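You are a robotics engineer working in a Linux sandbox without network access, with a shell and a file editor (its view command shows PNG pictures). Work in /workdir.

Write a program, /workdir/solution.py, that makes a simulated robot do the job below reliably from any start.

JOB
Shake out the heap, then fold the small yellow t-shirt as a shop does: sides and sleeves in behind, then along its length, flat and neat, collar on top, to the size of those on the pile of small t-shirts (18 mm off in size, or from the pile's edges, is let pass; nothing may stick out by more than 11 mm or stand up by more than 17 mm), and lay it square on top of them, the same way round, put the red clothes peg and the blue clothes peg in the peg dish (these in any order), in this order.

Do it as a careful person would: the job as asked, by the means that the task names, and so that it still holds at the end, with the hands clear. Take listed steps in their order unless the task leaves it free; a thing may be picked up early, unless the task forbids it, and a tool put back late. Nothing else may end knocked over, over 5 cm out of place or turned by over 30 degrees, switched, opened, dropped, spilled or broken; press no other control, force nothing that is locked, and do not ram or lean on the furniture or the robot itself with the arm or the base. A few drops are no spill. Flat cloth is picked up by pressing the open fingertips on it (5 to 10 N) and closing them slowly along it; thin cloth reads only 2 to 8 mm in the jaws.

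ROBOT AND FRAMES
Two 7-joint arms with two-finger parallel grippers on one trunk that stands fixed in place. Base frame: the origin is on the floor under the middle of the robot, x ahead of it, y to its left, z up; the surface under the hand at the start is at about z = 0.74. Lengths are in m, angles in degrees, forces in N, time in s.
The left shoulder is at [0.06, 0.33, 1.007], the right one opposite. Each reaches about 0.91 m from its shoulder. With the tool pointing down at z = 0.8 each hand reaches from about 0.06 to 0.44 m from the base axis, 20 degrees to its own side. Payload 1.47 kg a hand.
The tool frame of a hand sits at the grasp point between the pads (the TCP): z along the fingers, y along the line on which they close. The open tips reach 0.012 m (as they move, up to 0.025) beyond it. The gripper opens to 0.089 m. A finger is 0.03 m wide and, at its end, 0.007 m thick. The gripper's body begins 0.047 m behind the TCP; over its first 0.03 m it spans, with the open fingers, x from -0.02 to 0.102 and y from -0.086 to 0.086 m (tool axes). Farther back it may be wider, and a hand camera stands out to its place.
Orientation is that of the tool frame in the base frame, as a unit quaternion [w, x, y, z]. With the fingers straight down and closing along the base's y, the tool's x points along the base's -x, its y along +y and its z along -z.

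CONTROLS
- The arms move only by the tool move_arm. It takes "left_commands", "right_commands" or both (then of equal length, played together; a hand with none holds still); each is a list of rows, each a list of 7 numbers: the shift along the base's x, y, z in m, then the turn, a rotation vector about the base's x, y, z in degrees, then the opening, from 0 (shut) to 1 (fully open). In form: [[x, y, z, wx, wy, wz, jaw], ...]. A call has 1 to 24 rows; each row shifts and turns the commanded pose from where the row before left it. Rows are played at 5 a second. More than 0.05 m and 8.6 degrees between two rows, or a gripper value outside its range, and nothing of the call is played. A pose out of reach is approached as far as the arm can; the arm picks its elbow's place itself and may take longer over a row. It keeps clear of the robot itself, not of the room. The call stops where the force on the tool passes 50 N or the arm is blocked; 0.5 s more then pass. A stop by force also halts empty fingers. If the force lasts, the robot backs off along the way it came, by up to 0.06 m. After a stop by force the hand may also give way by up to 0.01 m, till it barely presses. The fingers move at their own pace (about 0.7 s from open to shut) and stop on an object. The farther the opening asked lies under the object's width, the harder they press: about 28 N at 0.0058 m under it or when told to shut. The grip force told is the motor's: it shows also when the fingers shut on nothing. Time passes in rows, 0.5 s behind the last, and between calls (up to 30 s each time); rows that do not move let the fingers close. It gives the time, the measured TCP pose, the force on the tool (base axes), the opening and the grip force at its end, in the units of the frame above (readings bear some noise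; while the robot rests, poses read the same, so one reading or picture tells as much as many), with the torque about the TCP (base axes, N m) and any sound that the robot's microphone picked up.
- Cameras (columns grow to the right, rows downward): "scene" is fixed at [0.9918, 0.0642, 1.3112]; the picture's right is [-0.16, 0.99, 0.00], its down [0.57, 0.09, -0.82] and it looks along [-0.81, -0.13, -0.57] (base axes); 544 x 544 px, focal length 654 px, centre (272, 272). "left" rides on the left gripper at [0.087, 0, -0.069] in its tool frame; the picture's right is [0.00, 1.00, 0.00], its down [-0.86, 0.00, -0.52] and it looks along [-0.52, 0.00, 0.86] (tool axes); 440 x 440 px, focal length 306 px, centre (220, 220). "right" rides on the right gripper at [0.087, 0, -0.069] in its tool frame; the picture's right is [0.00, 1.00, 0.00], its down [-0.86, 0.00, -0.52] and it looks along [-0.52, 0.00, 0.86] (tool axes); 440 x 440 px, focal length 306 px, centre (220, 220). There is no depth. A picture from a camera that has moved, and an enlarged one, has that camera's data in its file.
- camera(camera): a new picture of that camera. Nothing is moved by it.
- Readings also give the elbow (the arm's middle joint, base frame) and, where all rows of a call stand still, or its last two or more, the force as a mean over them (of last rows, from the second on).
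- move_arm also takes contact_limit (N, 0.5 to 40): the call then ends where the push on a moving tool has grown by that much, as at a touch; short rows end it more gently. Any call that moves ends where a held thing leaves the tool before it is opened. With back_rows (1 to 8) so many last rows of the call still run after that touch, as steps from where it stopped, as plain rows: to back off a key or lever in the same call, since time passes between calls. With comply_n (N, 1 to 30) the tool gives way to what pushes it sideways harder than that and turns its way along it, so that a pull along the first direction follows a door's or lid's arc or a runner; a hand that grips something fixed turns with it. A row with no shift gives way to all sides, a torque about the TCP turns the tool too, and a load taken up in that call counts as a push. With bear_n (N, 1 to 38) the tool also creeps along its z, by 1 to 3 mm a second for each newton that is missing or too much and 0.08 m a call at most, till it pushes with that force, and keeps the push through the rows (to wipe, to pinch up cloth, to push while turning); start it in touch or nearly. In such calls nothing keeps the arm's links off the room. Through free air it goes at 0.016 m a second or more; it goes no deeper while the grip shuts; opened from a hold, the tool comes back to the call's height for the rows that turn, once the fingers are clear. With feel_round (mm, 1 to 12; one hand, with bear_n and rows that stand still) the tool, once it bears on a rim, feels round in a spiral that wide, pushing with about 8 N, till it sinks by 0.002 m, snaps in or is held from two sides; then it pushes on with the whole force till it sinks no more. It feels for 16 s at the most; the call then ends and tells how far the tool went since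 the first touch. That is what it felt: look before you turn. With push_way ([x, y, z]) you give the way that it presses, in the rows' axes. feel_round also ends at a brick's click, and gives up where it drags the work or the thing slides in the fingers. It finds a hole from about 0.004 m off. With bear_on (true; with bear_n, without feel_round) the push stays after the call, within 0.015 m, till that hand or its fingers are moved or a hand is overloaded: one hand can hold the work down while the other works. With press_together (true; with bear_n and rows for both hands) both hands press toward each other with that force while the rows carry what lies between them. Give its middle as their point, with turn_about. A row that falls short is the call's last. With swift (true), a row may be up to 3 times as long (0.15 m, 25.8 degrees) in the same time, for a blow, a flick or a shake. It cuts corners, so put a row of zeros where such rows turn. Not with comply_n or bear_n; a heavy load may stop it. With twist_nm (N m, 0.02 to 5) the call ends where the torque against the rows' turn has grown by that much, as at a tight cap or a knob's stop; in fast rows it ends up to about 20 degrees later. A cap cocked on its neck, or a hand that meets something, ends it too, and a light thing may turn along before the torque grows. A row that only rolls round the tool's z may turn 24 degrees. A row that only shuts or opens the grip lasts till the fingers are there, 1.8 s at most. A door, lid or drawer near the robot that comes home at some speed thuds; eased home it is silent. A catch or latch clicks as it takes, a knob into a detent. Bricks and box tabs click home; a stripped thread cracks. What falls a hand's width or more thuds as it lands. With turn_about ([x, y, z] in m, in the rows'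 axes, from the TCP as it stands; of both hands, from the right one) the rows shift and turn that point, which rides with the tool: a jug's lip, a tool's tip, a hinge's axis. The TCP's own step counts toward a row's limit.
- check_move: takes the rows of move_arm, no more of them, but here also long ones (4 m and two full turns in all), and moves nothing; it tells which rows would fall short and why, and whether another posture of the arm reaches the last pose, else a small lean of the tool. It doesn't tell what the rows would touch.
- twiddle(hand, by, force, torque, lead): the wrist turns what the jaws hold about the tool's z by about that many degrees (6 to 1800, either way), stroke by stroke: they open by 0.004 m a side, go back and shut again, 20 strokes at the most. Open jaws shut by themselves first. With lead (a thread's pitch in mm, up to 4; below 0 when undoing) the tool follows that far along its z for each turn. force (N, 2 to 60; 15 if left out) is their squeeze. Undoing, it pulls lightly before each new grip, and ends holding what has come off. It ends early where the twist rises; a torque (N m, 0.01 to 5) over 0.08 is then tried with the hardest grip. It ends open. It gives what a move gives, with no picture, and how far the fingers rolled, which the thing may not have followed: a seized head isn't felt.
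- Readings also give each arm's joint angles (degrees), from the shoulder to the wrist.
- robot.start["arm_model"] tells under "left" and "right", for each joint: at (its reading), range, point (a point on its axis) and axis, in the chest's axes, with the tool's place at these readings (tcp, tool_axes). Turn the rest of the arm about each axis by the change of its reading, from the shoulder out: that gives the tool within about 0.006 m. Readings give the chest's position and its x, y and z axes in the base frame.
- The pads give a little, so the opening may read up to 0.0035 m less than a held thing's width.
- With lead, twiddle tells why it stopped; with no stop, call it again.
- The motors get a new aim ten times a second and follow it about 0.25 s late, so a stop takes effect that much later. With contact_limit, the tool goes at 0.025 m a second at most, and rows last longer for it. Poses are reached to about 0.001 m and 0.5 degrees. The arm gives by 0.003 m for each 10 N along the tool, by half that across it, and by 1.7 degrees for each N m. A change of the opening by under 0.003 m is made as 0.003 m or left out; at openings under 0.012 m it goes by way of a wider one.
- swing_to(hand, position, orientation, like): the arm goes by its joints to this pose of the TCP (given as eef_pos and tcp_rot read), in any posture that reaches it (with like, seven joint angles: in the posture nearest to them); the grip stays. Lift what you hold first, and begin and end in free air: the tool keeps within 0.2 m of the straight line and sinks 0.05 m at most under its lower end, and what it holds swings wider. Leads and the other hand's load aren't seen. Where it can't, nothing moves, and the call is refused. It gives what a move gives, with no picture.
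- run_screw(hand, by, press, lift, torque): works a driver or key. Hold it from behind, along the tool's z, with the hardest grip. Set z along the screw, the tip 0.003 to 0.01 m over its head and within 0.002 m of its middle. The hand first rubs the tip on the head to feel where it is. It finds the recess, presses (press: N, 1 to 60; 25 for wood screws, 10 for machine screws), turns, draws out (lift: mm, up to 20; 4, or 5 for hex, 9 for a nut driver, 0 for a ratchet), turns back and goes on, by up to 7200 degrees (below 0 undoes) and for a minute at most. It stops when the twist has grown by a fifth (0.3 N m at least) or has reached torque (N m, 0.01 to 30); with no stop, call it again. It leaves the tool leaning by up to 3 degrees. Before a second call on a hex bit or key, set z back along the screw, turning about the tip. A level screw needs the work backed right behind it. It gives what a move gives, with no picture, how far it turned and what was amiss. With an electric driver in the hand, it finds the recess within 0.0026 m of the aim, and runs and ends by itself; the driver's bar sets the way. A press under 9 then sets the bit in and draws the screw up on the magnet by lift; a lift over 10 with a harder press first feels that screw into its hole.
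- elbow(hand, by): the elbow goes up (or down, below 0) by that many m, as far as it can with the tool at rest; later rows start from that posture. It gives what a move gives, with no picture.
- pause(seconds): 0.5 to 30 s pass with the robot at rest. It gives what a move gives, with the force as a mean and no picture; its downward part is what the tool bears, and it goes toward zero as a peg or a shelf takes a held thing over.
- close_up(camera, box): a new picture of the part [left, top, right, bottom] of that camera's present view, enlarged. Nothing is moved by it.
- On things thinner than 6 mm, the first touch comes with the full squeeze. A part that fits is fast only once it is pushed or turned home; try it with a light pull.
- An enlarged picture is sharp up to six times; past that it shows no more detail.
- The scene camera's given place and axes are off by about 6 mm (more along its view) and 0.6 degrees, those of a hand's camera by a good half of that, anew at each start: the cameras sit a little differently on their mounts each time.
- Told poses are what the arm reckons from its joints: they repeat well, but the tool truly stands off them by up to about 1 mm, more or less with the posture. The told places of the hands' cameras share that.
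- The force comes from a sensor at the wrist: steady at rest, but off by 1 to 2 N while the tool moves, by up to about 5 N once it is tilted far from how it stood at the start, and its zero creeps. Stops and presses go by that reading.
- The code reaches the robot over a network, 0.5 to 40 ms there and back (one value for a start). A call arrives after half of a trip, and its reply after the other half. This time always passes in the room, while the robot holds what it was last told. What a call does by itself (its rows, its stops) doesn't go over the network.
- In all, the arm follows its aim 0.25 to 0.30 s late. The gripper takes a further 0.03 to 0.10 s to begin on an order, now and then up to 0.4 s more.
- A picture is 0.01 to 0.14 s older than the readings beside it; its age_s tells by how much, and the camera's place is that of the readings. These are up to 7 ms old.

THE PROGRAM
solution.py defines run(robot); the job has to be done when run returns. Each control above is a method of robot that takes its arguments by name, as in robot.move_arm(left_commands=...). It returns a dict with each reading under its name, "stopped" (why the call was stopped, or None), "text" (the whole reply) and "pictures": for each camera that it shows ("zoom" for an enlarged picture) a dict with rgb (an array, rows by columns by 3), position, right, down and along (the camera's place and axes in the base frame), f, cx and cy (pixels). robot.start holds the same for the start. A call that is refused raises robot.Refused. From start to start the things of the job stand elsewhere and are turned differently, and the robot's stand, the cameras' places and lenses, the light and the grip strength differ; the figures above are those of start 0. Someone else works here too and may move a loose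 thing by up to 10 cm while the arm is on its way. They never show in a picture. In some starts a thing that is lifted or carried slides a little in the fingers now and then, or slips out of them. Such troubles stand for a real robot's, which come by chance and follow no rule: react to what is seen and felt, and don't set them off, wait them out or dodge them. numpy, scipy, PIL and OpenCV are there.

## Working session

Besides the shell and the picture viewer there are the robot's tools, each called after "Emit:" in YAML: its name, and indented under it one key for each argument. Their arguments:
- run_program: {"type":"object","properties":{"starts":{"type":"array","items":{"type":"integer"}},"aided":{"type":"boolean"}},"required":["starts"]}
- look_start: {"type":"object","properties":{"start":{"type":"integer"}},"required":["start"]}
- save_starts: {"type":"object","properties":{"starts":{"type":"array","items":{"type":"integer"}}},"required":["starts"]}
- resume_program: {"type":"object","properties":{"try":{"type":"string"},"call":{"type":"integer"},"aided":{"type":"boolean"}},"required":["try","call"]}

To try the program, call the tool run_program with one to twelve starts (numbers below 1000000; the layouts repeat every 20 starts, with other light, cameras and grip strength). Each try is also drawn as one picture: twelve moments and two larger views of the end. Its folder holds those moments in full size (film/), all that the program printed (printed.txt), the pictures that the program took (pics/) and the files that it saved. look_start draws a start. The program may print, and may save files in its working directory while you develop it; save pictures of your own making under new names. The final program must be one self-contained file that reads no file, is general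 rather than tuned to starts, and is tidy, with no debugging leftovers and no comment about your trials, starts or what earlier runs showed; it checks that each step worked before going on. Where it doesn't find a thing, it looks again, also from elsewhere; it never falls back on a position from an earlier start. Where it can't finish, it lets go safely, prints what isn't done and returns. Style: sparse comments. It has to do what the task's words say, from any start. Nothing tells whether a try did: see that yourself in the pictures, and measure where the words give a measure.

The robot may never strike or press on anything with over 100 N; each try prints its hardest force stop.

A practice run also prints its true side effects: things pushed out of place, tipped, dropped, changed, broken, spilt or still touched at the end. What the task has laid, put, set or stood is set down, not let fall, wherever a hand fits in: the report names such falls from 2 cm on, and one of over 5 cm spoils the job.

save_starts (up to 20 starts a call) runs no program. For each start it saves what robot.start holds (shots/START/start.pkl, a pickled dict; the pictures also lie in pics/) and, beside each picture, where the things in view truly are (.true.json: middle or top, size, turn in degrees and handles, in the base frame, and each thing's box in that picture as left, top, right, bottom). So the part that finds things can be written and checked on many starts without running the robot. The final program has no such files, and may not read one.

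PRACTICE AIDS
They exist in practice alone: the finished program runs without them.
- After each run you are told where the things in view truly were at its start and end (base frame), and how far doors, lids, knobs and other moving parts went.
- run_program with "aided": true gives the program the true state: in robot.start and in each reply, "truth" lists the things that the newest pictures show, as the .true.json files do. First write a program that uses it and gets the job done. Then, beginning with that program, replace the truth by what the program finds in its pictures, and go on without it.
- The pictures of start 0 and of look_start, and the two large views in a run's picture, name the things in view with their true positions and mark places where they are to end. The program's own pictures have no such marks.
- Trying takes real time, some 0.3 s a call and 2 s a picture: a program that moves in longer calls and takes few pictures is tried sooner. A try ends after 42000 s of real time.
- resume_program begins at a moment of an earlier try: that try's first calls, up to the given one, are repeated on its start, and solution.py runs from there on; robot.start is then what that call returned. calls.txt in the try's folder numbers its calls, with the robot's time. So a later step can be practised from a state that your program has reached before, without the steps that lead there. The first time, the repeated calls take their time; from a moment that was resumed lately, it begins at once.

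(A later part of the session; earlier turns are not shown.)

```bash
                self.arms.swing(hand, *self.rest[hand][:2])

    def home(self):
        """Takes both hands back and looks at the shirt."""
        self.park()
        self.view = self.look()
        self.note(self.view)
        self.shirt = self.view.shirt() or self.find('the yellow t-shirt', View.shirt, around(self.base + [0.2, 0], 0.2), 0.005, 0.55)
        self.room = self.chart()

    def note(self, view):
        """Adds the dish and the pegs to the things that are kept clear of."""
        for colour, height, least, most in (('teal', 0.03, 0.002, 0.02), ('blue', 0.012, 0.0003, 0.003), ('red', 0.012, 0.0003, 0.003)):
            for thing in view.things(colour, least, most):
                if thing.centre[0] > self.edge and thing.centre[1] > self.pile[1] + 0.2:
                    self.things[height] |= thing.mask

    def chart(self, *places):
        """The room that is left by the things, by the pile and by further places for the pile."""
        piles = [filled(corners(*pose, *self.size)) for pose in ((self.pile, self.pile_axis), *places)]
        return Room({**self.things, PILE: np.max(piles, 0)})

    def find_pile(self, places):
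        if self.load:
            middle, u, *_ = self.packet(places[0], angle(self.pile_axis) + self.load[1], PILE)
            self.pile_axis = way(angle(u) - self.load[1])
            self.pile = middle - self.load[0] @ [self.pile_axis, leftof(self.pile_axis)]
        else:
            top = self.find('the pile', lambda v: next(iter(v.things('green', 0.01)), None), places, PILE - 0.004)
            self.pile, self.pile_axis, *size = top.frame(0)
            if not self.pile_home:
                self.size = np.add(size, (0.009, 0.006))
        say('pile', self.pile, angle(self.pile_axis), self.size)

    def packet(self, near, guess, base=0.):
        """Middle, axis (from fold to collar), length and width of the folded shirt."""
        self.shirt = self.find('the folded t-shirt', View.shirt, around(near, 0.2), base + 0.012)
        middle, u, _, width = self.shirt.frame(guess)
        along = (self.shirt.edge - middle)[np.abs((self.shirt.edge - middle) @ leftof(u)) < 0.075] @ u
        back, front = np.median(along[along < 0]), np.percentile(along[along > 0], 95)
        say('packet', middle + (front + back) / 2 * u, angle(u), front - back, width)
        return middle + (front + back) / 2 * u, u, front - back, width

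    def survey(self):
        for hand in HANDS:
            self.arms.swing(hand, *self.rest[hand][:2])
        heap = self.find('the yellow t-shirt', View.shirt, around(np.array([0.5, -0.27]), 0.22), 0.005, 0.56)
        views = [self.view] + [self.peek(np.array([x, heap.centre[1] + y]), 0.005, 0.52) for x, y in ((0.61, 0.15), (0.69, 0.24))]
        self.edge = views[0].table_edge(heap.centre)
        self.find_pile([b.centre for b in views[0].things('green', 0.004)[:1]] + around(heap.centre - [0, 0.35], 0.2))
        for mask in tall_things(views[1:]):
            self.things[0.1] |= mask
        for view in views[:2]:
            self.note(view)
        self.room = self.chart()
        self.base, self.bearing = self.site()
        self.rest['left'][0][:] = 0.56, self.base[1] + 0.44, 1.02
        self.rest['right'][0][:2] = self.base + [0.05, -0.03]
        say('survey', heap.centre, self.edge, self.base, angle(self.bearing))
        self.home()

    # Choosing places

    def site(self):
        """Where the shirt is to lie flat: the middle of its hem, and its axis."""
        def pose(y, turn):
            return np.array([max(0.385, self.edge + 0.018 + 0.175 * abs(way(turn)[1])), y]), way(turn)

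        def cost(y, turn):
            origin, u = pose(y, turn)
            spot = lambda along, out, height=0.: at(origin + along * u + out * leftof(u), height)
            crowded = beyond(*(0.035 - self.room.gap(spot(along, side * out)) for along, out in OUTLINE for side in (1, -1)),
                             0.01 - self.room.gap([spot(along, 0.27, 0.07) for along in (0.33, 0.39)]))
            strained = beyond(span('left', spot(0, -0.16)) - 0.82, spot(0, 0.175)[1] + 0.06,
                              norm(spot(0.43, 0.16, 0.41) - SHOULDER['left']) - 0.895)
            return crowded + strained + 0.1 * abs(y + 0.24) + 0.0005 * abs(turn)
        return pose(*cheapest(cost, np.arange(-0.36, -0.15, 0.01), range(-15, 16, 3)))

    def stand(self, hand, xy, heading, least=0):
        """The pinch nearest to that asked for at which the hand fits between the other things."""
        if (np.abs([self.pile_axis, leftof(self.pile_axis)] @ (xy - self.pile)) < self.size / 2 - 0.035).all():
            return at(xy, PILE), facing(*stance(hand, xy, heading, least))
        for shift, turn, lean in DODGES:
            nib = at(np.maximum(xy + shift * unit(self.shirt.centre - xy), [self.edge + 0.02, -2]), 0)
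            rot = facing(*stance(hand, nib, heading + turn, max(least, lean)))
            if self.room.hand_gap(nib, rot) > 0.007:
                break
        say('  stand', hand, xy, shift, turn, lean)
        return nib, rot

    def strain(self, middle, u):
        """By how much a pile at that place is out of reach of two hands that lay the shirt on it."""
        left = middle + HOLD * leftof(u)
        return beyond(norm(at(left + 0.135 * u, 0.28) - SHOULDER['left']) - 0.875, span('left', left - 0.1 * u) - 0.81,
                      0.34 - span('right', middle - HOLD * leftof(u) - 0.1 * u))

    def berth(self):
        """Places for the pile and, beside it, for the folded shirt, where both hands reach them, and their axis."""
        def pile_cost(x, y, turn):
            return norm(self.pile - [x, y]) + 0.002 * abs(turn - angle(self.pile_axis)) + beyond(y + 0.5) \
                + 10 * self.strain(np.array([x, y]), way(turn))

        def shirt_cost(*xy):
            middle = np.array(xy)
            hands = {h: at(middle + 0.11 * u + side * HOLD * leftof(u), 0) for h, side in zip(HANDS, (1, -1))}
            outline = corners(middle, u, *self.size)
            outline = np.vstack([outline, (outline + np.roll(outline, 1, 0)) / 2])
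            return 0.1 * norm(middle - self.shirt.centre) + beyond(
                *(0.035 - room.gap(at(p, 0)) for p in outline), 2 * (span('left', hands['left']) - 0.72),
                *(3 * (0.02 - room.hand_gap(hands[h], rot)) for h, rot in outward(hands['left'], leftof(u)).items()))
        *pile, turn = cheapest(pile_cost, self.edge + np.arange(0.115, 0.35, 0.015), np.arange(-0.6, -0.35, 0.01), range(0, 26, 5))
        pile, u = np.array(pile), way(turn)
        room = self.chart((pile, u))
        shirt = cheapest(shirt_cost, np.arange(max(0.48, self.edge + 0.16), 0.66, 0.015), np.arange(-0.3, -0.1, 0.01))
        say('berth', pile, np.array(shirt), turn)
        return pile, np.array(shirt), u

    # Shaking out

    def trail(self, hand):
        """Lays the hanging shirt down in a line that ends near the robot, to the left."""
        end, length = self.base + [0.04, 0.17], 0.55 if hand == 'right' else 0.25
        self.arms.grip[hand] = facing(-20)
        if self.arms.carry({hand: [at(end + length * LINE, 0.6)]}, 0.08):
            self.arms.carry({hand: [at(end + (length - 0.05) * LINE, 0.54), at(end + 0.03 * LINE, 0.05), at(end, 0.012)]}, 0.06)
        self.arms.release([hand])

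    def shake_out(self, corner, bite):
        arms = self.arms
        xy, out = self.shirt.inside(corner, bite)
        hand = 'right' if stretch('right', at(xy, 0.03), facing(azimuth('right', xy), 44)) < 0.625 else 'left'
        if not arms.pinch({hand: self.stand(hand, xy, natural(hand, xy, angle(out)))}, 0.045):
            return None
        held = arms.carry({hand: [at(arms.nib(hand), 0.2)]}, 0.1)
        arms.grip[hand] = facing(0)
        if held and arms.carry({hand: [at(self.base + [0.18, -0.06 if hand == 'right' else 0.08], 0.62)]}, 0.1) \
                and arms.shake([hand], 0.09):
            self.trail(hand)
            return 'line'
        arms.release([hand])
        return 'heap'

    def landing(self, middle, across, gap):
        """The place nearest to middle at which both hands come down clear of other things."""
        def cost(*shift):
            total = norm(shift)
            for hand, side in zip(HANDS, (-1, 1)):
                nib = at(middle + shift + side * across * gap / 2, 0.012)
                total += 8 * beyond(0.015 - self.room.hand_gap(nib, reaching(hand, nib, self.arms.grip[hand])), span(hand, nib) - 0.84)
            return total
        return middle if cost(0, 0) == 0 else middle + cheapest(cost, (-0.03, 0, 0.03), np.arange(-0.08, 0.05, 0.02))

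    def spread(self, tips, bite, middle, across, drag, hang, travel):
        """Holds the shirt taut by two corners, shakes it and lays it down, the hands ending at middle."""
        arms = self.arms
        spots = [self.shirt.inside(tip, bite)[0] for tip in tips]
        grips = {h: self.stand(h, xy, natural(h, xy, angle(spots[1] - spots[0]))) for h, xy in zip(HANDS, spots)}
        line = grips['right'][0] - grips['left'][0]
        if norm(line) < 0.22 or any(span(h, nib) > 0.86 for h, (nib, _) in grips.items()):
            return 'heap'
        if not arms.pinch(grips):
            return None
        for h in HANDS:
            arms.grip[h] = facing(np.clip(wrap(heading_of(arms.grip[h]) + angle(across) - angle(line)), -130, 110))
        gap = min(norm(line) - 0.03, 0.41)

        def both(stops, step=0.048):
            return arms.carry({h: [at(xy + side * across * gap / 2, z) for xy, z in stops]
                               for h, side in zip(HANDS, (-1, 1))}, step)

        room = next((t for t in np.arange(travel, 0.2, -0.01)
                     if norm(at(middle - t * drag - across * gap / 2, hang) - SHOULDER['left']) < 0.895), 0.2)
        fling = drag[0] < 0 and room < travel - 0.015
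        high = [(middle - (room - (0.2 if fling else 0.13 * (drag[0] < 0))) * drag, hang + 0.07)]
        held, pull = both(high, 0.08), 0
        for _ in range(7):
            pull = (arms.force('left') - arms.force('right'))[:2] @ across / 2
            if not held or pull > 0.9:
                break
            gap += 0.016
            held = both(high)
        gap -= max(0, pull - 1) * 0.004
        end = self.landing(middle, across, gap) if drag[0] > 0 else middle
        begin = end - room * drag
        say('gap', gap, pull, 'travel', room, fling, end - middle)
        down = [(end - 0.04 * drag, 0.04), (end, 0.012)]
        held = held and arms.shake(HANDS, 0.06)
        if held and fling:
            # Where the arms are too short, the shirt is swung forward and set down at the end of its swing.
            swing = [(0.137, 0.07), (0.078, 0.07), (0.02, 0.07), (0.012, 0.04), (0.025, -0.015)]
            held = both([(begin + back * drag, hang + z) for back, z in swing] + down, 0.07)
        elif held:
            held = both([(begin, hang + 0.02)]) and both([(begin + 0.01 * drag, hang)] + down, 0.055)
        if held:
            arms.release(HANDS)
            return 'spread'
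        keeper = arms.holding(HANDS)[:1]
        self.park([h for h in HANDS if h not in keeper])
        for hand in keeper:
            self.trail(hand)
        return 'line' if keeper else 'heap'

    def align(self, side, stations, expected):
        """Moves the shirt's axis so that one flank lies at the expected distance from it."""
        seen = self.shirt.flank(self.origin, self.axis, side, stations)
        if (seen < 0).sum() < len(seen) / 2:
            slope, shift = theilslopes(side * (seen - expected)[seen > 0], stations[seen > 0], method='joint')[:2]
            self.origin = self.origin + shift * leftof(self.axis)
            self.axis = unit(self.axis + slope * leftof(self.axis))

    def extent(self):
        """Moves the origin to the hem and tells how far the collar lies from it."""
        along, across = (self.shirt.edge - self.origin) @ self.axis, (self.shirt.edge - self.origin) @ leftof(self.axis)
        near = along[(np.abs(across) < 0.08) & (along < along.mean())]
        hem = np.median(near) if len(near) else along.min()
        self.origin = self.origin + hem * self.axis
        return along.max() - hem

    def lies_flat(self, hem):
        """Sets the shirt's axis from its hem and tells whether it lies open and flat."""
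        shirt = self.shirt
        self.origin, self.axis = np.mean(hem, 0), leftof(unit(hem[1] - hem[0]))
        for _ in range(2):
            sides = [shirt.flank(self.origin, self.axis, side, WAIST) for side in (1, -1)]
            self.half = np.median(np.mean(sides, 0))
            self.align(1, WAIST, np.mean(sides, 0))
        length = self.extent()
        points = shirt.points - self.origin
        collar = points[points @ self.axis > length - 0.03].mean(0)
        askew = collar @ leftof(self.axis)
        sleeves = min(shirt.flank(self.origin, self.axis, side, np.linspace(0.3, 0.38, 5)).max() for side in (1, -1))
        self.axis = unit(self.axis + 0.6 * askew / length * leftof(self.axis))
        say('flat', self.origin, angle(self.axis), 'area', shirt.area, 'len', length, 'half', self.half, 'askew', askew, 'sleeves', sleeves)
        return shirt.area > 0.153 and length > 0.44 and abs(askew) < 0.03 and sleeves > self.half + 0.008

    def flatten(self, state):
        """Works the shirt open until it lies flat, back up, with the hem toward the robot."""
        misses = lays = lines = 0
        while True:
            shirt, bite = self.shirt, 0.011 + 0.008 * misses
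            hem = None if state in ('heap', 'line') else shirt.hem()
            flat = hem and self.lies_flat(hem)
            face_up = hem and (self.view.motif() & (cv2.erode(shirt.mask, disc(0.06)) > 0)).sum() > 80 and (flat or lays)
            say('STATE', state, 'hem', hem, 'flat', flat, 'face_up', face_up, 'area', shirt.area)
            if flat and not face_up and norm(self.origin - self.base) < 0.05 and self.axis @ self.bearing > 0.97:
                return
            self.steps += 1
            if self.steps > STEPS:
                raise Unfinished('the t-shirt would not lie flat')
            slant = way(-76)
            by_sleeves = np.array([max(0.67, self.edge + 0.38), self.base[1] - 0.01]), slant, leftof(slant), 0.31, 0.33
            if face_up:
                done = self.shake_out(shirt.tip(way(-70)), bite)
            elif hem and lays < 3:
                u = self.bearing
                done = self.spread(hem, bite + 0.006, self.base + 0.012 * u, -leftof(u), -u, 0.41, 0.43)
                done = 'laid' if done == 'spread' else done
            elif state == 'line':
                done = self.spread([shirt.tip(-LINE), shirt.tip(LINE)], bite, *by_sleeves)
            elif state == 'spread' and np.ptp(shirt.edge @ leftof(slant)) > 0.21:
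                done = self.spread([shirt.tip(-slant), shirt.tip(way(-128))], bite, *by_sleeves)
                done = 'again' if done == 'spread' else done
            elif state == 'heap':
                done = self.shake_out(shirt.flap() if shirt.area < 0.045 else shirt.tip(way(100)), bite + 0.012)
            else:
                done = self.shake_out(shirt.tip(way(-76 if lines % 3 == 2 else 104)), bite)
                lines += done is not None
            misses = (misses + 1) % 4 if done is None else 0
            lays = lays + 1 if done == 'laid' else lays if done is None else 0
            state = done or state
            self.home()

    # Folding

    def crease(self, along):
        """How far from the shirt's axis a side is folded; the hem half is narrower, to hide behind the front."""
        return self.size[1] / 2 - 0.006 + 0.008 * along / 0.42

    def excess(self, side):
        out = self.shirt.flank(self.origin, self.axis, side, SIDE) - self.crease(SIDE)
        return out[SIDE < 0.13].max(), out[SIDE > 0.27].max()

    def lay_over(self, paths, step, away):
        arms = self.arms
        if not arms.carry(paths, step):
            for hand in arms.holding(paths):
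                arms.carry({hand: paths[hand][-2:]}, step)
        arms.release(paths, away)

    def fold_side(self, side):
        """Folds one side in: the left hand takes the hem's corner and the right hand the sleeve."""
        for attempt in range(4):
            hem_out, sleeve_out = self.excess(side)
            say('side', side, self.origin, angle(self.axis), 'excess', hem_out, sleeve_out)
            if max(hem_out, sleeve_out) < 0.03 or attempt == 3:
                return max(hem_out, sleeve_out) < 0.03
            origin, u, v = self.origin, self.axis, side * leftof(self.axis)
            rim = self.shirt.edge
            along = (rim - origin) @ u
            grips = {}
            if hem_out >= 0.03:
                xy = rim[np.argmax(np.where(along < 0.08, rim @ (v - 0.7 * u), -9))] - 0.011 * v + 0.015 * u
                grips['left'] = self.stand('left', xy, angle(u) - (12 if side > 0 else 50), 44)
            if sleeve_out >= 0.03:
                xy = rim[np.argmax(np.where(along > 0.27, rim @ (v + 0.25 * u), -9))] - 0.014 * v - 0.008 * u
                grips['right'] = self.stand('right', xy, angle(u) + 12 * (side > 0))
            # The first fold also draws the shirt over, so that the left hand gets to its other side.
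            need = np.clip(1.1 * (span('left', origin - 0.16 * v) - 0.8), 0, 0.045) * (side > 0 and len(grips) == 2)
            if self.arms.pinch(grips, lift=0.015):
                paths = {}
                for hand, (nib, rot) in grips.items():
                    along, out = (nib[:2] - origin) @ u, (nib[:2] - origin) @ v
                    pull = next((p for p in np.linspace(need, 0, 6) if self.room.hand_gap(nib + [*p * v, 0.03], rot) > 0.004), 0)
                    start, end = out + pull - 0.004, pull + 2 * self.crease(along) - out + SLACK[hand][side]
                    say('  fold', hand, along, out, pull, end)
                    paths[hand] = [at(origin + along * u + (start + (end - start) * share) * v,
                                      z + rise * (start - end) + (nib[2] - TABLE) * (share < 0.3)) for share, z, rise in ARC]
                self.lay_over(paths, 0.035, -v)
            self.home()
            self.align(-side, *((WAIST, self.half) if side > 0 else (SIDE, self.crease(SIDE))))
            self.extent()

    def pinch_end(self, middle, u, base=0., fold=False):
        """Takes an end of the folded shirt with both hands and tells where; u leads from that end into the cloth."""
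        v = leftof(u) * np.sign(u[0])
        grips = {}
        for hand, side in zip(HANDS, (1, -1)):
            back = self.shirt.flank(middle, leftof(u), 1, side * np.sign(u[0]) * np.linspace(HOLD - 0.012, HOLD + 0.012, 5))
            if np.median(back) < 0.05:
                return None
            grips[hand] = middle + side * HOLD * v + ((0.003 if fold else 0.012) - np.median(back)) * u
        poses = {h: (at(grips[h], base), reaching(h, at(grips[h], base + 0.03), rot, 0.625))
                 for h, rot in outward(grips['left'], v).items()}
        if self.arms.pinch(poses, lift=0.015, toward=u * fold):
            self.arms.grip.update(outward(grips['left'], v))
            return grips

    def fold_length(self):
        """Lays the hem over onto the collar."""
        for attempt in range(4):
            sides = [self.shirt.flank(self.origin, self.axis, side, SIDE) for side in (1, -1)]
            self.align(1, SIDE, np.mean(sides, 0))
            length = self.extent()
            origin, u = self.origin, self.axis
            say('strip', origin, angle(u), length, np.sum(sides, 0))
            if length < 0.33 or attempt == 3:
                return length < 0.33
            fold = length - self.size[0]
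            grips = self.pinch_end(origin + 0.1 * u, u)
            if grips:
                back = next((b for b in np.arange(0.025, 0.16, 0.005)
                             if span('left', grips['left'] + (2 * fold - 0.027 - b) * u) < 0.8), 0.16)
                say('  back', back, fold)
                paths = {}
                for hand, xy in grips.items():
                    hem = (xy - origin) @ u - 0.012
                    start, end = hem + 0.032 - back, 2 * fold - hem - 0.015 - back
                    paths[hand] = [at(xy + (start + (end - start) * share - hem - 0.012) * u, z + 0.008 + 1.1 * rise * (end - start))
                                   for share, z, rise in ARC]
                self.lay_over(paths, 0.04, u)
            self.home()

    def fold(self):
        """Folds the flat shirt; gives the result's middle, axis, length and width."""
        if self.fold_side(1):
            self.align(1, SIDE, self.crease(SIDE))
            if self.fold_side(-1) and self.fold_length():
                return self.packet(self.shirt.centre, angle(self.axis))

    # Stacking

    def slide(self, middle, goal, turn):
        """Presses the open fingertips of both hands on the folded shirt, and moves and turns it on the table."""
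        arms = self.arms

        def stop(hand, share, z):
            v = way(76 + turn * (share - 0.5)) * (1 if hand == 'left' else -1)
            nib = at(middle + share * (goal - middle) + 0.066 * v, z)
            return nib, reaching(hand, nib + 0.02 * UP, facing(angle(v)), 0.628)

        if not arms.travel({h: (*stop(h, 0, 0.07), 1.) for h in HANDS}):
            return
        arms.move({h: [stop(h, 0, z) for z in (0.04, 0.02, 0.008, 0.002)] for h in HANDS})
        low = {h: arms.nib(h)[2] - TABLE - np.clip((PRESS - arms.force(h)[2]) * 0.0012, -0.003, 0.005) for h in HANDS}
        arms.move({h: [stop(h, share, low[h]) for share in (0, 0, *np.linspace(0.1, 1, 10))] for h in HANDS}, bear_n=PRESS)
        arms.move({h: [(arms.nib(h) + z * UP,) for z in (0.02, 0.065)] for h in HANDS})

    def turn_round(self, packet, goal, wanted):
        """Turns the folded shirt clockwise until its axis points the wanted way, and brings it to a place."""
        for attempt in range(4):
            middle, u = packet[:2]
            turn = (wanted - angle(u) - 40) % 360 - 320
            if abs(turn) < 10 + 2 * attempt and norm(goal - middle) < 0.02:
                break
            steps = max(1, np.ceil(-turn / 88))
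            place_next = np.array([goal[0], middle[1] + (goal[1] - middle[1]) / steps])
            self.slide(middle, place_next, turn / steps)
            self.park(['left'])
            packet = self.packet(place_next, angle(u) + turn / steps)
        return packet

    def plan_push(self, goal, wanted):
        """The push on an edge of the pile that takes it nearest to a place and axis: its lean and its stops."""
        shift, turn = goal - self.pile, wrap(wanted - angle(self.pile_axis))
        shares, plans = np.linspace(0, 1, 5), []
        for quarter, skew in product(range(4), range(-24, 25, 6)):
            normal, depth, spin = angle(self.pile_axis) + 90 * quarter, self.size[quarter % 2] / 2, turn
            for _ in range(2):
                far = max(0.003, shift @ way(normal + skew + spin / 2))
                spin = np.clip(turn, -4 - 200 * far, 4 + 200 * far)
            middles = self.pile + far * (shares * way(normal + skew + spin * shares / 2)).T
            aside = -depth * np.tan(np.radians(skew)) - 0.0064 * np.radians(spin) / max(far, 0.05)
            stops = [(m - depth * way(a) + aside * leftof(way(a)), a) for m, a in zip(middles, normal + spin * shares)]
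            leans = [20] * (abs(wrap(normal - azimuth('right', stops[0][0]))) < 120) + list(range(0, -37, -6))
            lean = next((t for t in leans if all(stretch('right', *pusher(*s, t)) < 0.618 for s in stops[::4])), None)
            if lean is not None:
                cost = norm(goal - middles[-1]) + 0.002 * abs(turn - spin) + 0.0001 * abs(skew) + 0.0015 * beyond(-lean)
                plans.append((cost, lean, stops, middles[-1], spin))
        return min(plans, key=lambda plan: plan[0])[1:]

    def push_pile(self, goal, wanted):
        arms = self.arms
        lean, stops, expected, spin = self.plan_push(goal, wanted)
        say('push', lean, stops[0], 'to', expected, angle(self.pile_axis) + spin)
        path = [pusher(*stop, lean) for stop in stops]
        (start, rot), (end, _) = (pusher(xy - 0.02 * way(a), a, lean) for xy, a in stops[::4])
        if arms.travel({'right': (start + 0.1 * UP, rot, 1.)}):
            arms.move({'right': [(start + 0.045 * UP, rot)]})
            if arms.move({'right': [(start, rot)]}, 0.02, contact_limit=6):
                self.pile_home = self.pile_home or (self.pile, angle(self.pile_axis))
                arms.move({'right': path + [(end + 0.003 * UP,)]}, 0.025)
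                self.pile, self.pile_axis = expected, way(angle(self.pile_axis) + spin)
            arms.move({'right': [(arms.nib('right') + 0.1 * UP,)]})
        self.find_pile(around(self.pile, 0.2))

    def restore_pile(self):
        """Pushes the pile back to where it stood."""
        if not self.pile_home:
            return
        goal, wanted = self.pile_home
        self.park(['left'])
        self.find_pile(around(self.pile, 0.2))
        for attempt in range(7):
            off = norm(goal - self.pile)
            if max(off, 0.0025 * abs(wanted - angle(self.pile_axis))) < 0.003 + 0.0015 * attempt:
                break
            self.push_pile(goal + (off > 0.07) * np.array([-0.006, 0.025]), wanted)
        if norm(goal - self.pile) > 0.03:
            raise Unfinished('the pile is not back in its place')
        self.pile_home = None

    def lay_on_pile(self, packet, base, aim):
        """Lifts the folded shirt by its fold and lays it on the pile, collar end first; tells whether it was held."""
        arms = self.arms
        middle, u, length, _ = packet
        grips = self.pinch_end(middle, u, base, fold=True)
        if not grips:
            return True
        centre, reach = np.mean(list(grips.values()), 0), (grips['left'] - grips['right']) / 2
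        drop, ahead = length - 0.012, self.pile_axis

        def both(stops, step=0.045):
            return arms.carry({h: [at(xy + side * reach, z) for xy, z in stops] for h, side in zip(HANDS, (1, -1))}, step)

        high, top = PILE + drop + 0.02, aim + (length / 2 + 0.016) * ahead
        held = both([(centre + 0.02 * u, base + 0.05), (centre + 0.045 * u, base + 0.14), (centre + 0.06 * u, high)])
        if held:
            reach = norm(reach) * leftof(ahead)
            arms.grip.update(outward(aim - 0.1 * ahead + reach, reach))
            lay = (0.02, drop - 0.005), (0.45 * drop, 0.7 * drop), (0.85 * drop, 0.33 * drop), (drop, 0.035), (drop + 0.012, 0.016)
            held = both([(top + share * (centre + 0.06 * u - top), high) for share in (0.12, 0.03, 0)]) \
                and both([(top - back * ahead, PILE + z) for back, z in lay], 0.035)
        if held:
            arms.release(HANDS, -ahead)
        for hand in [] if held else arms.holding(HANDS):
            self.park([h for h in HANDS if h != hand])
            self.trail(hand)
        return held

    def misfit(self):
        """How far the four edges of the shirt lie beyond those of the pile: near, right, far and left."""
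        spots = (self.shirt.edge - self.pile) @ np.array([self.pile_axis, leftof(self.pile_axis)]).T
        return np.r_[-np.percentile(spots, 3, 0), np.percentile(spots, 97, 0)] - np.tile(self.size / 2, 2)

    def stack(self, packet):
        """Brings the pile within reach of both hands and lays the shirt on it; gives the worst edge's error."""
        self.find_pile(around(self.pile, 0.2))
        pile, beside, axis = self.berth()
        packet = self.turn_round(packet, beside, angle(axis) + 180)
        for _ in range(6):
            if self.strain(self.pile, self.pile_axis) < 0.008 and self.pile[0] > self.edge + 0.08:
                break
            self.push_pile(pile, angle(axis))
        packet, base, shift, worst = self.packet(packet[0], angle(packet[1])), 0., np.zeros(2), np.inf
        for attempt in range(4):
            if not self.lay_on_pile(packet, base, self.pile + shift):
                return np.inf
            self.park(['left'])
            seen = self.packet(self.pile, angle(self.pile_axis), PILE)
            if norm(seen[0] - self.pile) > 0.1:
                packet = self.packet(seen[0], angle(packet[1]))
                continue
            packet, base, edges = seen, PILE, self.misfit()
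            frame = np.array([self.pile_axis, leftof(self.pile_axis)])
            self.load = frame @ (packet[0] - self.pile), wrap(angle(packet[1]) - angle(self.pile_axis))
            off, worst = (edges[2:] - edges[:2]) / 2, np.abs(edges).max()
            say('RESULT', edges, off, self.load, packet[2:])
            if worst < 0.011 + 0.002 * attempt or np.abs(off).max() < 0.006 and abs(self.load[1]) < 4:
                break
            shift = shift - np.clip(off, -0.015, 0.015) @ frame * 0.7
        return worst

    def do_shirt(self):
        state = 'heap'
        for tries_left in (2, 1, 0):
            self.flatten(state)
            packet, worst = self.fold(), np.inf
            if packet and np.abs(packet[2:] - self.size).max() < (0.022 if tries_left else 0.06):
                worst = self.stack(packet)
            if worst < 0.02 or not tries_left:
                break
            self.load = state = None
            for miss in range(5):
                self.home()
                state = self.shake_out(self.shirt.tip(way(60 + 30 * miss)), 0.02)
                if state:
                    break
            self.restore_pile()
            self.home()
            state = state or 'heap'
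        if worst >= 0.02:
            raise Unfinished('the t-shirt does not lie neatly folded on the pile')

    # Pegs

    def peg_grip(self, view, colour, xy, heading):
        """The place and opening at which the fingers fit beside a peg."""
        others = [b.mask for kind in ('red', 'blue', 'teal') if kind != colour for b in view.things(kind, 0.0003, 0.02)]
        room, u = Room({0.03: np.max(others + [np.zeros(GN, 'u1')], 0)}), way(heading)

        def cost(along, across, width):
            tips = corners(xy + along * u + across * leftof(u), u, 0.03, width + 0.016)
            tips = np.vstack([tips, (tips + tips[::-1]) / 2])
            return 3 * beyond(0.006 - room.gap([at(p, 0) for p in tips])) + 0.4 * abs(along) + abs(across) - width / 2
        along, across, width = cheapest(cost, (0, 0.008, -0.008), np.linspace(-0.006, 0.006, 7), (0.045, 0.039, 0.033))
        return xy + along * u + across * leftof(u), width, along

    def put_peg(self, colour, side):
        arms = self.arms
        beside = np.array([self.edge + 0.2, self.base[1] + 0.33])

        def pick(kind, least, most):
            return lambda view: min((b for b in view.things(kind, least, most) if b.centre[1] > self.base[1] - 0.1
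                                     and b.centre[0] > self.edge), key=lambda b: norm(b.centre - beside), default=None)

        find_peg, find_dish = pick(colour, 0.0004, 0.003), pick('teal', 0.005, 0.02)
        middle, lying = beside + [0.04, 0], beside - [0.1, 0]
        for attempt in range(7):
            middle, u, length, width = self.find('the peg dish', find_dish, [middle] + around(beside, 0.2), 0.027, 0.3).frame(0)
            u = u if length > width else way(natural('right', middle, angle(u) + 90))
            peg = find_peg(View(self.view.pic, 0.012))
            if peg and np.abs([u, leftof(u)] @ (peg.centre - middle)).max() < 0.035:
                return
            if attempt == 6:
                raise Unfinished(f'the {colour} peg is not in the dish')
            peg = self.find(f'the {colour} peg', find_peg, [peg.centre if peg else lying] + around(beside, 0.2), 0.008, 0.24)
            lying, heading = peg.centre, natural('right', peg.centre, angle(peg.long_axis()))
            rot = facing(heading, PEG_LEAN)
            xy, opening, along = self.peg_grip(self.view, colour, lying, heading)
            if not arms.travel({'right': (at(xy, 0.06), rot, opening / FULL)}):
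                continue
            close = find_peg(self.look(0.008))
            if close is None or norm(close.centre - lying) > 0.015:
                continue
            xy = xy + (close.centre - lying) / 2
            say('peg', colour, lying, close.centre, xy, heading, opening, 'dish', middle, angle(u))
            arms.move({'right': [(at(xy, 0.03), rot)]})
            arms.move({'right': [(at(xy, 0.001), rot)]}, 0.01, contact_limit=4)
            low = arms.nib('right')[2] - TABLE
            if low < 0.009:
                arms.play({'right': [[0, 0, 0.0015, 0, 0, 0, 0.33], [0, 0, 0, 0, 0, 0, 0.1], [0, 0, 0, 0, 0, 0, 0.1]]})
            arms.move({'right': [(at(xy, 0.043), rot)]}, 0.025)
            grip = arms.now['right_width']
            if low > 0.009 or not 0.0095 < grip < 0.026:
                arms.move({'right': [(at(xy, low + 0.008), rot), (at(xy, low + 0.008), rot, 0.4), (at(xy, 0.07), rot)]})
                continue
            goal, turned = middle + side * 0.012 * leftof(u) + along * u, facing(*stance('right', middle, angle(u), PEG_LEAN))
            if arms.move({'right': [(at(goal, 0.043), turned)]}, 0.035) and arms.there('right', at(goal, 0.043)):
                arms.move({'right': [(at(goal, low + 0.001), turned)]}, 0.01, contact_limit=3)
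                if arms.nib('right')[2] - TABLE > low + 0.019:
                    arms.move({'right': [(at(goal, 0.043), turned), (at(xy, 0.043), rot), (at(xy, low + 0.003), rot)]}, 0.03)
            arms.play({'right': [[0, 0, z, 0, 0, 0, (grip + 0.008) / FULL] for z in (0, 0, 0.004, 0.015, 0.03)]})

    def do_pegs(self):
        self.rest['left'][0][:] = 0.62, 0.3, 1.22
        self.park(['left'])
        self.put_peg('red', -1)
        self.put_peg('blue', 1)


def run(robot):
    job = Job(robot)
    undone = []
    for step in (job.survey, job.do_shirt, job.restore_pile, job.do_pegs, job.park):
        try:
            step()
        except (Unfinished, robot.Refused) as trouble:
            undone.append(str(trouble))
            job.let_go()
            if step == job.survey:
                break
    print('Not done: ' + '; '.join(undone) if undone else 'Done.')
E
python3 - <<'E'
j=open('/workdir/w/job.py').read()
j=j.replace('''    def home(self):''','''    def let_go(self):
        """Sets down what the hands hold and draws them back."""
        arms = self.arms
        for hand in HANDS:
            if arms.jaw[hand] < 0.2 and arms.holding([hand]):
                arms.move({hand: [(at(arms.nib(hand), 0.01),)]}, 0.02, contact_limit=5)
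            arms.release([hand])
        arms.travel(self.rest)

    def home(self):''')
open('/workdir/w/job.py','w').write(j)
h=open('/workdir/w/head.py').read()
h=h.replace('''def corners(''','''def pusher(xy, normal, lean):
    """The pose in which open fingers touch the pile's edge at xy: tips first if lean is above 0, else backward."""
    sin, cos = way(abs(lean))[::-1]
    height = 0.008 + 0.015 * sin - 0.012 * cos
    if lean > 0:
        return at(xy - (0.015 * cos - 0.012 * sin) * way(normal), height), facing(normal, lean)
    return at(xy - (0.015 + (PILE - height) * sin) / cos * way(normal), height), facing(normal + 180, -lean)


def corners(''')
open('/workdir/w/head.py','w').write(h)
E
cat > /tmp/t.py <<'E'
import sys,time; sys.path.insert(0,'/workdir/w')
from rv import *
from lay import *
for f in ('head','consts','vis','arms','job'): exec(open(f'/workdir/w/{f}.py').read())
def say(*a): pass
def sheet(ims,n,name='a'):
    ims=ims+[ims[0]*0]*(-len(ims)%n); save(f'/workdir/w/{name}.png',np.vstack([np.hstack(ims[i:i+n]) for i in range(0,len(ims),n)]))
class R: start={}
ims=[]
for n,L in LAY.items():
    fs=sorted(glob.glob(L['dir']+'/pics/*right.png'))[1:]; ps=[load(f) for f in fs]
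    i=next(i for i in range(len(ps)-1) if norm(ps[i+1]['position'][:2]-ps[i]['position'][:2]-[0.08,0.09])<0.01)
    j=Job(R); j.edge=L['edge']; t=time.time()
    vs=[View(p) for p in ps[i-1:i+2]]
    j.pile,j.pile_axis,*s=View(ps[-3],0.037).things('green',0.01)[0].frame(0); j.size=np.add(s,(0.009,0.006))
    for m in tall_things(vs[1:]): j.things[0.1]|=m
    for v in vs[:2]: j.note(v)
    t1=time.time(); j.room=j.chart(); o,u=j.site(); t2=time.time()
    im=vs[0].rgb.astype('u1')//2
    for h,c in ((0.1,(255,0,0)),(0.03,(0,255,255)),(0.012,(0,0,255))): im[j.things[h]>0]=c
    P=lambda p,c,k=1:cv2.polylines(im,[cell(p).round().astype(int)],True,c,k)
    P(corners(j.pile,j.pile_axis,*j.size),(0,255,0),2)
    P([o+a*u+b*leftof(u) for a,b in list(OUTLINE)+[(a,-b) for a,b in OUTLINE[::-1]]],(255,255,0),2)
    j.shirt=blobs(filled(corners(o+0.25*u,u,0.23,0.2)))[0]
    p,T,ax=j.berth(); t3=time.time(); P(corners(p,ax,*j.size),(0,200,0),2); P(corners(T,ax,*j.size),(255,150,0),2)
    home=j.pile,angle(j.pile_axis); out=[]
    for k in range(5):
        if j.strain(j.pile,j.pile_axis)<0.008: break
        lean,stops,e,spin=j.plan_push(p,angle(ax)); j.pile,j.pile_axis=e,way(angle(j.pile_axis)+spin); out.append((lean,round(wrap(stops[0][1])),round(spin)))
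        cv2.polylines(im,[cell([s[0] for s in stops]).round().astype(int)],False,(255,255,255),2)
    t4=time.time(); back=[]
    for k in range(5):
        off=norm(home[0]-j.pile)
        if max(off,0.0025*abs(home[1]-angle(j.pile_axis)))<0.003+0.0015*k: break
        lean,stops,e,spin=j.plan_push(home[0]+(off>0.07)*np.array([-0.006,0.025]),home[1]); j.pile,j.pile_axis=e,way(angle(j.pile_axis)+spin); back.append((lean,round(wrap(stops[0][1])),round(spin)))
        cv2.polylines(im,[cell([s[0] for s in stops]).round().astype(int)],False,(255,0,255),2)
    tr=next(t for t in np.arange(0.43,0.2,-0.01) if norm(at(o+(t+0.012)*u+0.15*leftof(u),0.41)-SHOULDER['left'])<0.895)
    print(n,o.round(3),round(angle(u)),'trav',round(tr,2),'P',p.round(2),round(angle(ax)),'T',T.round(2),out,back,np.diff([t,t1,t2,t3,t4]).round(1))
    im=cv2.resize(im[60:500,130:660],(400,332),interpolation=cv2.INTER_AREA); cv2.putText(im,str(n),(10,25),0,0.7,(255,255,255),2); ims.append(im)
sheet(ims,4)
E
cd /workdir; rm -f w/a.png; python3 /tmp/t.py
```

```text
Traceback (most recent call last):
  File "/tmp/t.py", line 29, in <module>
    lean,stops,e,spin=j.plan_push(p,angle(ax)); j.pile,j.pile_axis=e,way(angle(j.pile_axis)+spin); out.append((lean,round(wrap(stops[0][1])),round(spin)))
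                      ~~~~~~~~~~~^^^^^^^^^^^^^
  File "<string>", line 464, in plan_push
TypeError: can't multiply sequence by non-int of type 'numpy.bool'
```

View /workdir/w/a.png

```text
The path /workdir/w/a.png does not exist. Please provide a valid path.
```

```bash
cd /workdir; ls w; wc -l w/head.py w/consts.py w/vis.py w/arms.py w/job.py w/dbg.py w/tail.py w/fake.py w/mock3.py; cat w/mk.sh; cat w/head.py w/consts.py
```

```text
arms.py
arms_old.py
arms_v1.py
b.png
consts.py
dbg.py
dbg_old.py
e1.py
e10.py
e11.py
e12.py
e2.py
e3.py
e4.py
e5.py
e6.py
e7.py
e8.py
e9.py
ends.py
fake.py
feas.py
head.py
job.py
job_v1.py
kin.py
last.py
lay.py
lg.py
lib0.py
lib1.py
lib2.py
mk.sh
mock.py
mock2.py
mock3.py
rowsview.py
rv.py
seg0.py
segt.py
sheet.py
st.py
starts0.png
starts1.png
starts2.png
starts3.png
t1.py
t_009.png
t_010.png
t_011.png
t_012.png
t_013.png
t_014.png
t_survey.py
tail.py
tri.py
util.py
vis.py
vis_old.py
vis_v1.py
  122 w/head.py
   16 w/consts.py
  231 w/vis.py
  139 w/arms.py
  662 w/job.py
   35 w/dbg.py
   15 w/tail.py
   57 w/fake.py
   47 w/mock3.py
 1324 total
cd /workdir/w; cat head.py consts.py dbg.py vis.py arms.py job.py ${1:-tail.py} > ../solution.py
from itertools import product

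import cv2
import numpy as np
from numpy.linalg import norm
from scipy.spatial.transform import Rotation as Rot
from scipy.stats import theilslopes

TABLE = 0.74
HANDS = ('left', 'right')
SHOULDER = {'left': np.array([0.06, 0.33, 1.007]), 'right': np.array([0.06, -0.33, 1.007])}
POSTURE = {'left': [30, 10, 0, 80, 0, 100, 0], 'right': [10, 10, 0, 80, 0, 100, 0]}
FULL = 0.089
NIB = 0.024
UP = np.array([0., 0., 1.])


def unit(v):
    return np.asarray(v, float) / (norm(v) + 1e-12)


def way(degrees):
    return np.array([np.cos(np.radians(degrees)), np.sin(np.radians(degrees))])


def angle(v):
    return np.degrees(np.arctan2(v[1], v[0]))


def wrap(a, period=360):
    return (a + period / 2) % period - period / 2


def leftof(v):
    return np.array([-v[1], v[0]])


def at(xy, height):
    return np.array([xy[0], xy[1], TABLE + height])


def tilt(toward, lean):
    e = way(toward)
    return Rot.from_rotvec(np.radians(lean) * np.array([e[1], -e[0], 0]))


def facing(heading, lean=0.):
    """Fingers down, camera toward heading, fingertips leaning that way."""
    return tilt(heading, lean) * Rot.from_euler('z', heading, degrees=True) * Rot.from_euler('x', 180, degrees=True)


def azimuth(hand, p):
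    return angle(np.asarray(p)[:2] - SHOULDER[hand][:2])


def stretch(hand, nib, rot):
    """Distance from shoulder to wrist that a fingertip pose asks for."""
    z = rot.apply(UP)
    flange = np.asarray(nib) - (0.247 + NIB) * z - SHOULDER[hand]
    return norm(flange - 0.076 * unit(flange - (flange @ z) * z))


def reaching(hand, nib, rot, limit=0.618):
    """The orientation rot, leant away from the shoulder as far as the reach needs."""
    tries = [tilt(azimuth(hand, nib), lean) * rot for lean in range(0, 88, 3)]
    return next((r for r in tries if stretch(hand, nib, r) < limit), min(tries, key=lambda r: stretch(hand, nib, r)))


def stance(hand, xy, heading, least=0):
    """The heading and lean nearest to those asked for that reach a place on the table."""
    own = azimuth(hand, xy)
    for share in np.linspace(0, 1, 11):
        h = heading + (own - heading) * share
        for lean in range(least, max(least, int(16 + 32 * share)) + 1, 2):
            if stretch(hand, at(xy, 0.03), facing(h, lean)) < 0.625:
                return h, lean
    return own, 48


def natural(hand, xy, heading):
    """The heading or its opposite, whichever is easier on the wrist."""
    return azimuth(hand, xy) + wrap(heading - azimuth(hand, xy), 180)


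def span(hand, xy):
    return norm(np.asarray(xy)[:2] - SHOULDER[hand][:2])


def heading_of(rot):
    return angle(rot.apply([0, 1, 0])) + 90


def outward(xy, v):
    """Orientations for two hands side by side along v, their cameras facing apart."""
    return {'left': facing(min(angle(v), azimuth('left', xy) + 158)), 'right': facing(angle(-v))}


def pusher(xy, normal, lean):
    """The pose in which open fingers touch the pile's edge at xy: tips first if lean is above 0, else backward."""
    sin, cos = way(abs(lean))[::-1]
    height = 0.008 + 0.015 * sin - 0.012 * cos
    if lean > 0:
        return at(xy - (0.015 * cos - 0.012 * sin) * way(normal), height), facing(normal, lean)
    return at(xy - (0.015 + (PILE - height) * sin) / cos * way(normal), height), facing(normal + 180, -lean)


def corners(middle, u, length, width):
    return np.array([middle + a * length / 2 * u + b * width / 2 * leftof(u) for a, b in ((1, 1), (1, -1), (-1, -1), (-1, 1))])


def around(xy, r):
    return [xy] + [xy + r * way(a) for a in (0, 90, -90, 180)]


def cheapest(cost, *ranges):
    return min(product(*ranges), key=lambda choice: cost(*choice))


def beyond(*excesses):
    return sum(max(0, e) for e in excesses)




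PILE = 0.041
PRESS = 5
PEG_LEAN = 15
STEPS = 9
HOLD = 0.07
LINE = way(-42)
WAIST = np.linspace(0.05, 0.22, 12)
SIDE = np.linspace(0.03, 0.4, 20)
OUTLINE = (0, 0.175), (0.14, 0.175), (0.27, 0.205), (0.36, 0.22), (0.43, 0.18)
ARC = (0, 0.03, 0), (0.23, 0.012, 0.3), (0.6, 0.012, 0.35), (0.9, 0.016, 0.15), (1, 0.016, 0)
SLACK = {'left': {1: 0.004, -1: 0.02}, 'right': {1: 0.03, -1: 0.04}}
HULL = np.array([(x, side * y, z) for x, y, z in ((0.016, 0.028, 0), (-0.016, 0.028, 0), (0, 0.048, -0.04), (0.02, 0.072, -0.071),
                                                  (-0.02, 0.072, -0.071), (0.102, 0.025, -0.075), (-0.035, 0, -0.1)) for side in (1, -1)])
DODGES = sorted(product(np.arange(0, 0.15, 0.007), (0, 25, -25, 55, -55), (0, 26)), key=lambda d: d[0] + 0.0003 * (abs(d[1]) + d[2]))
```

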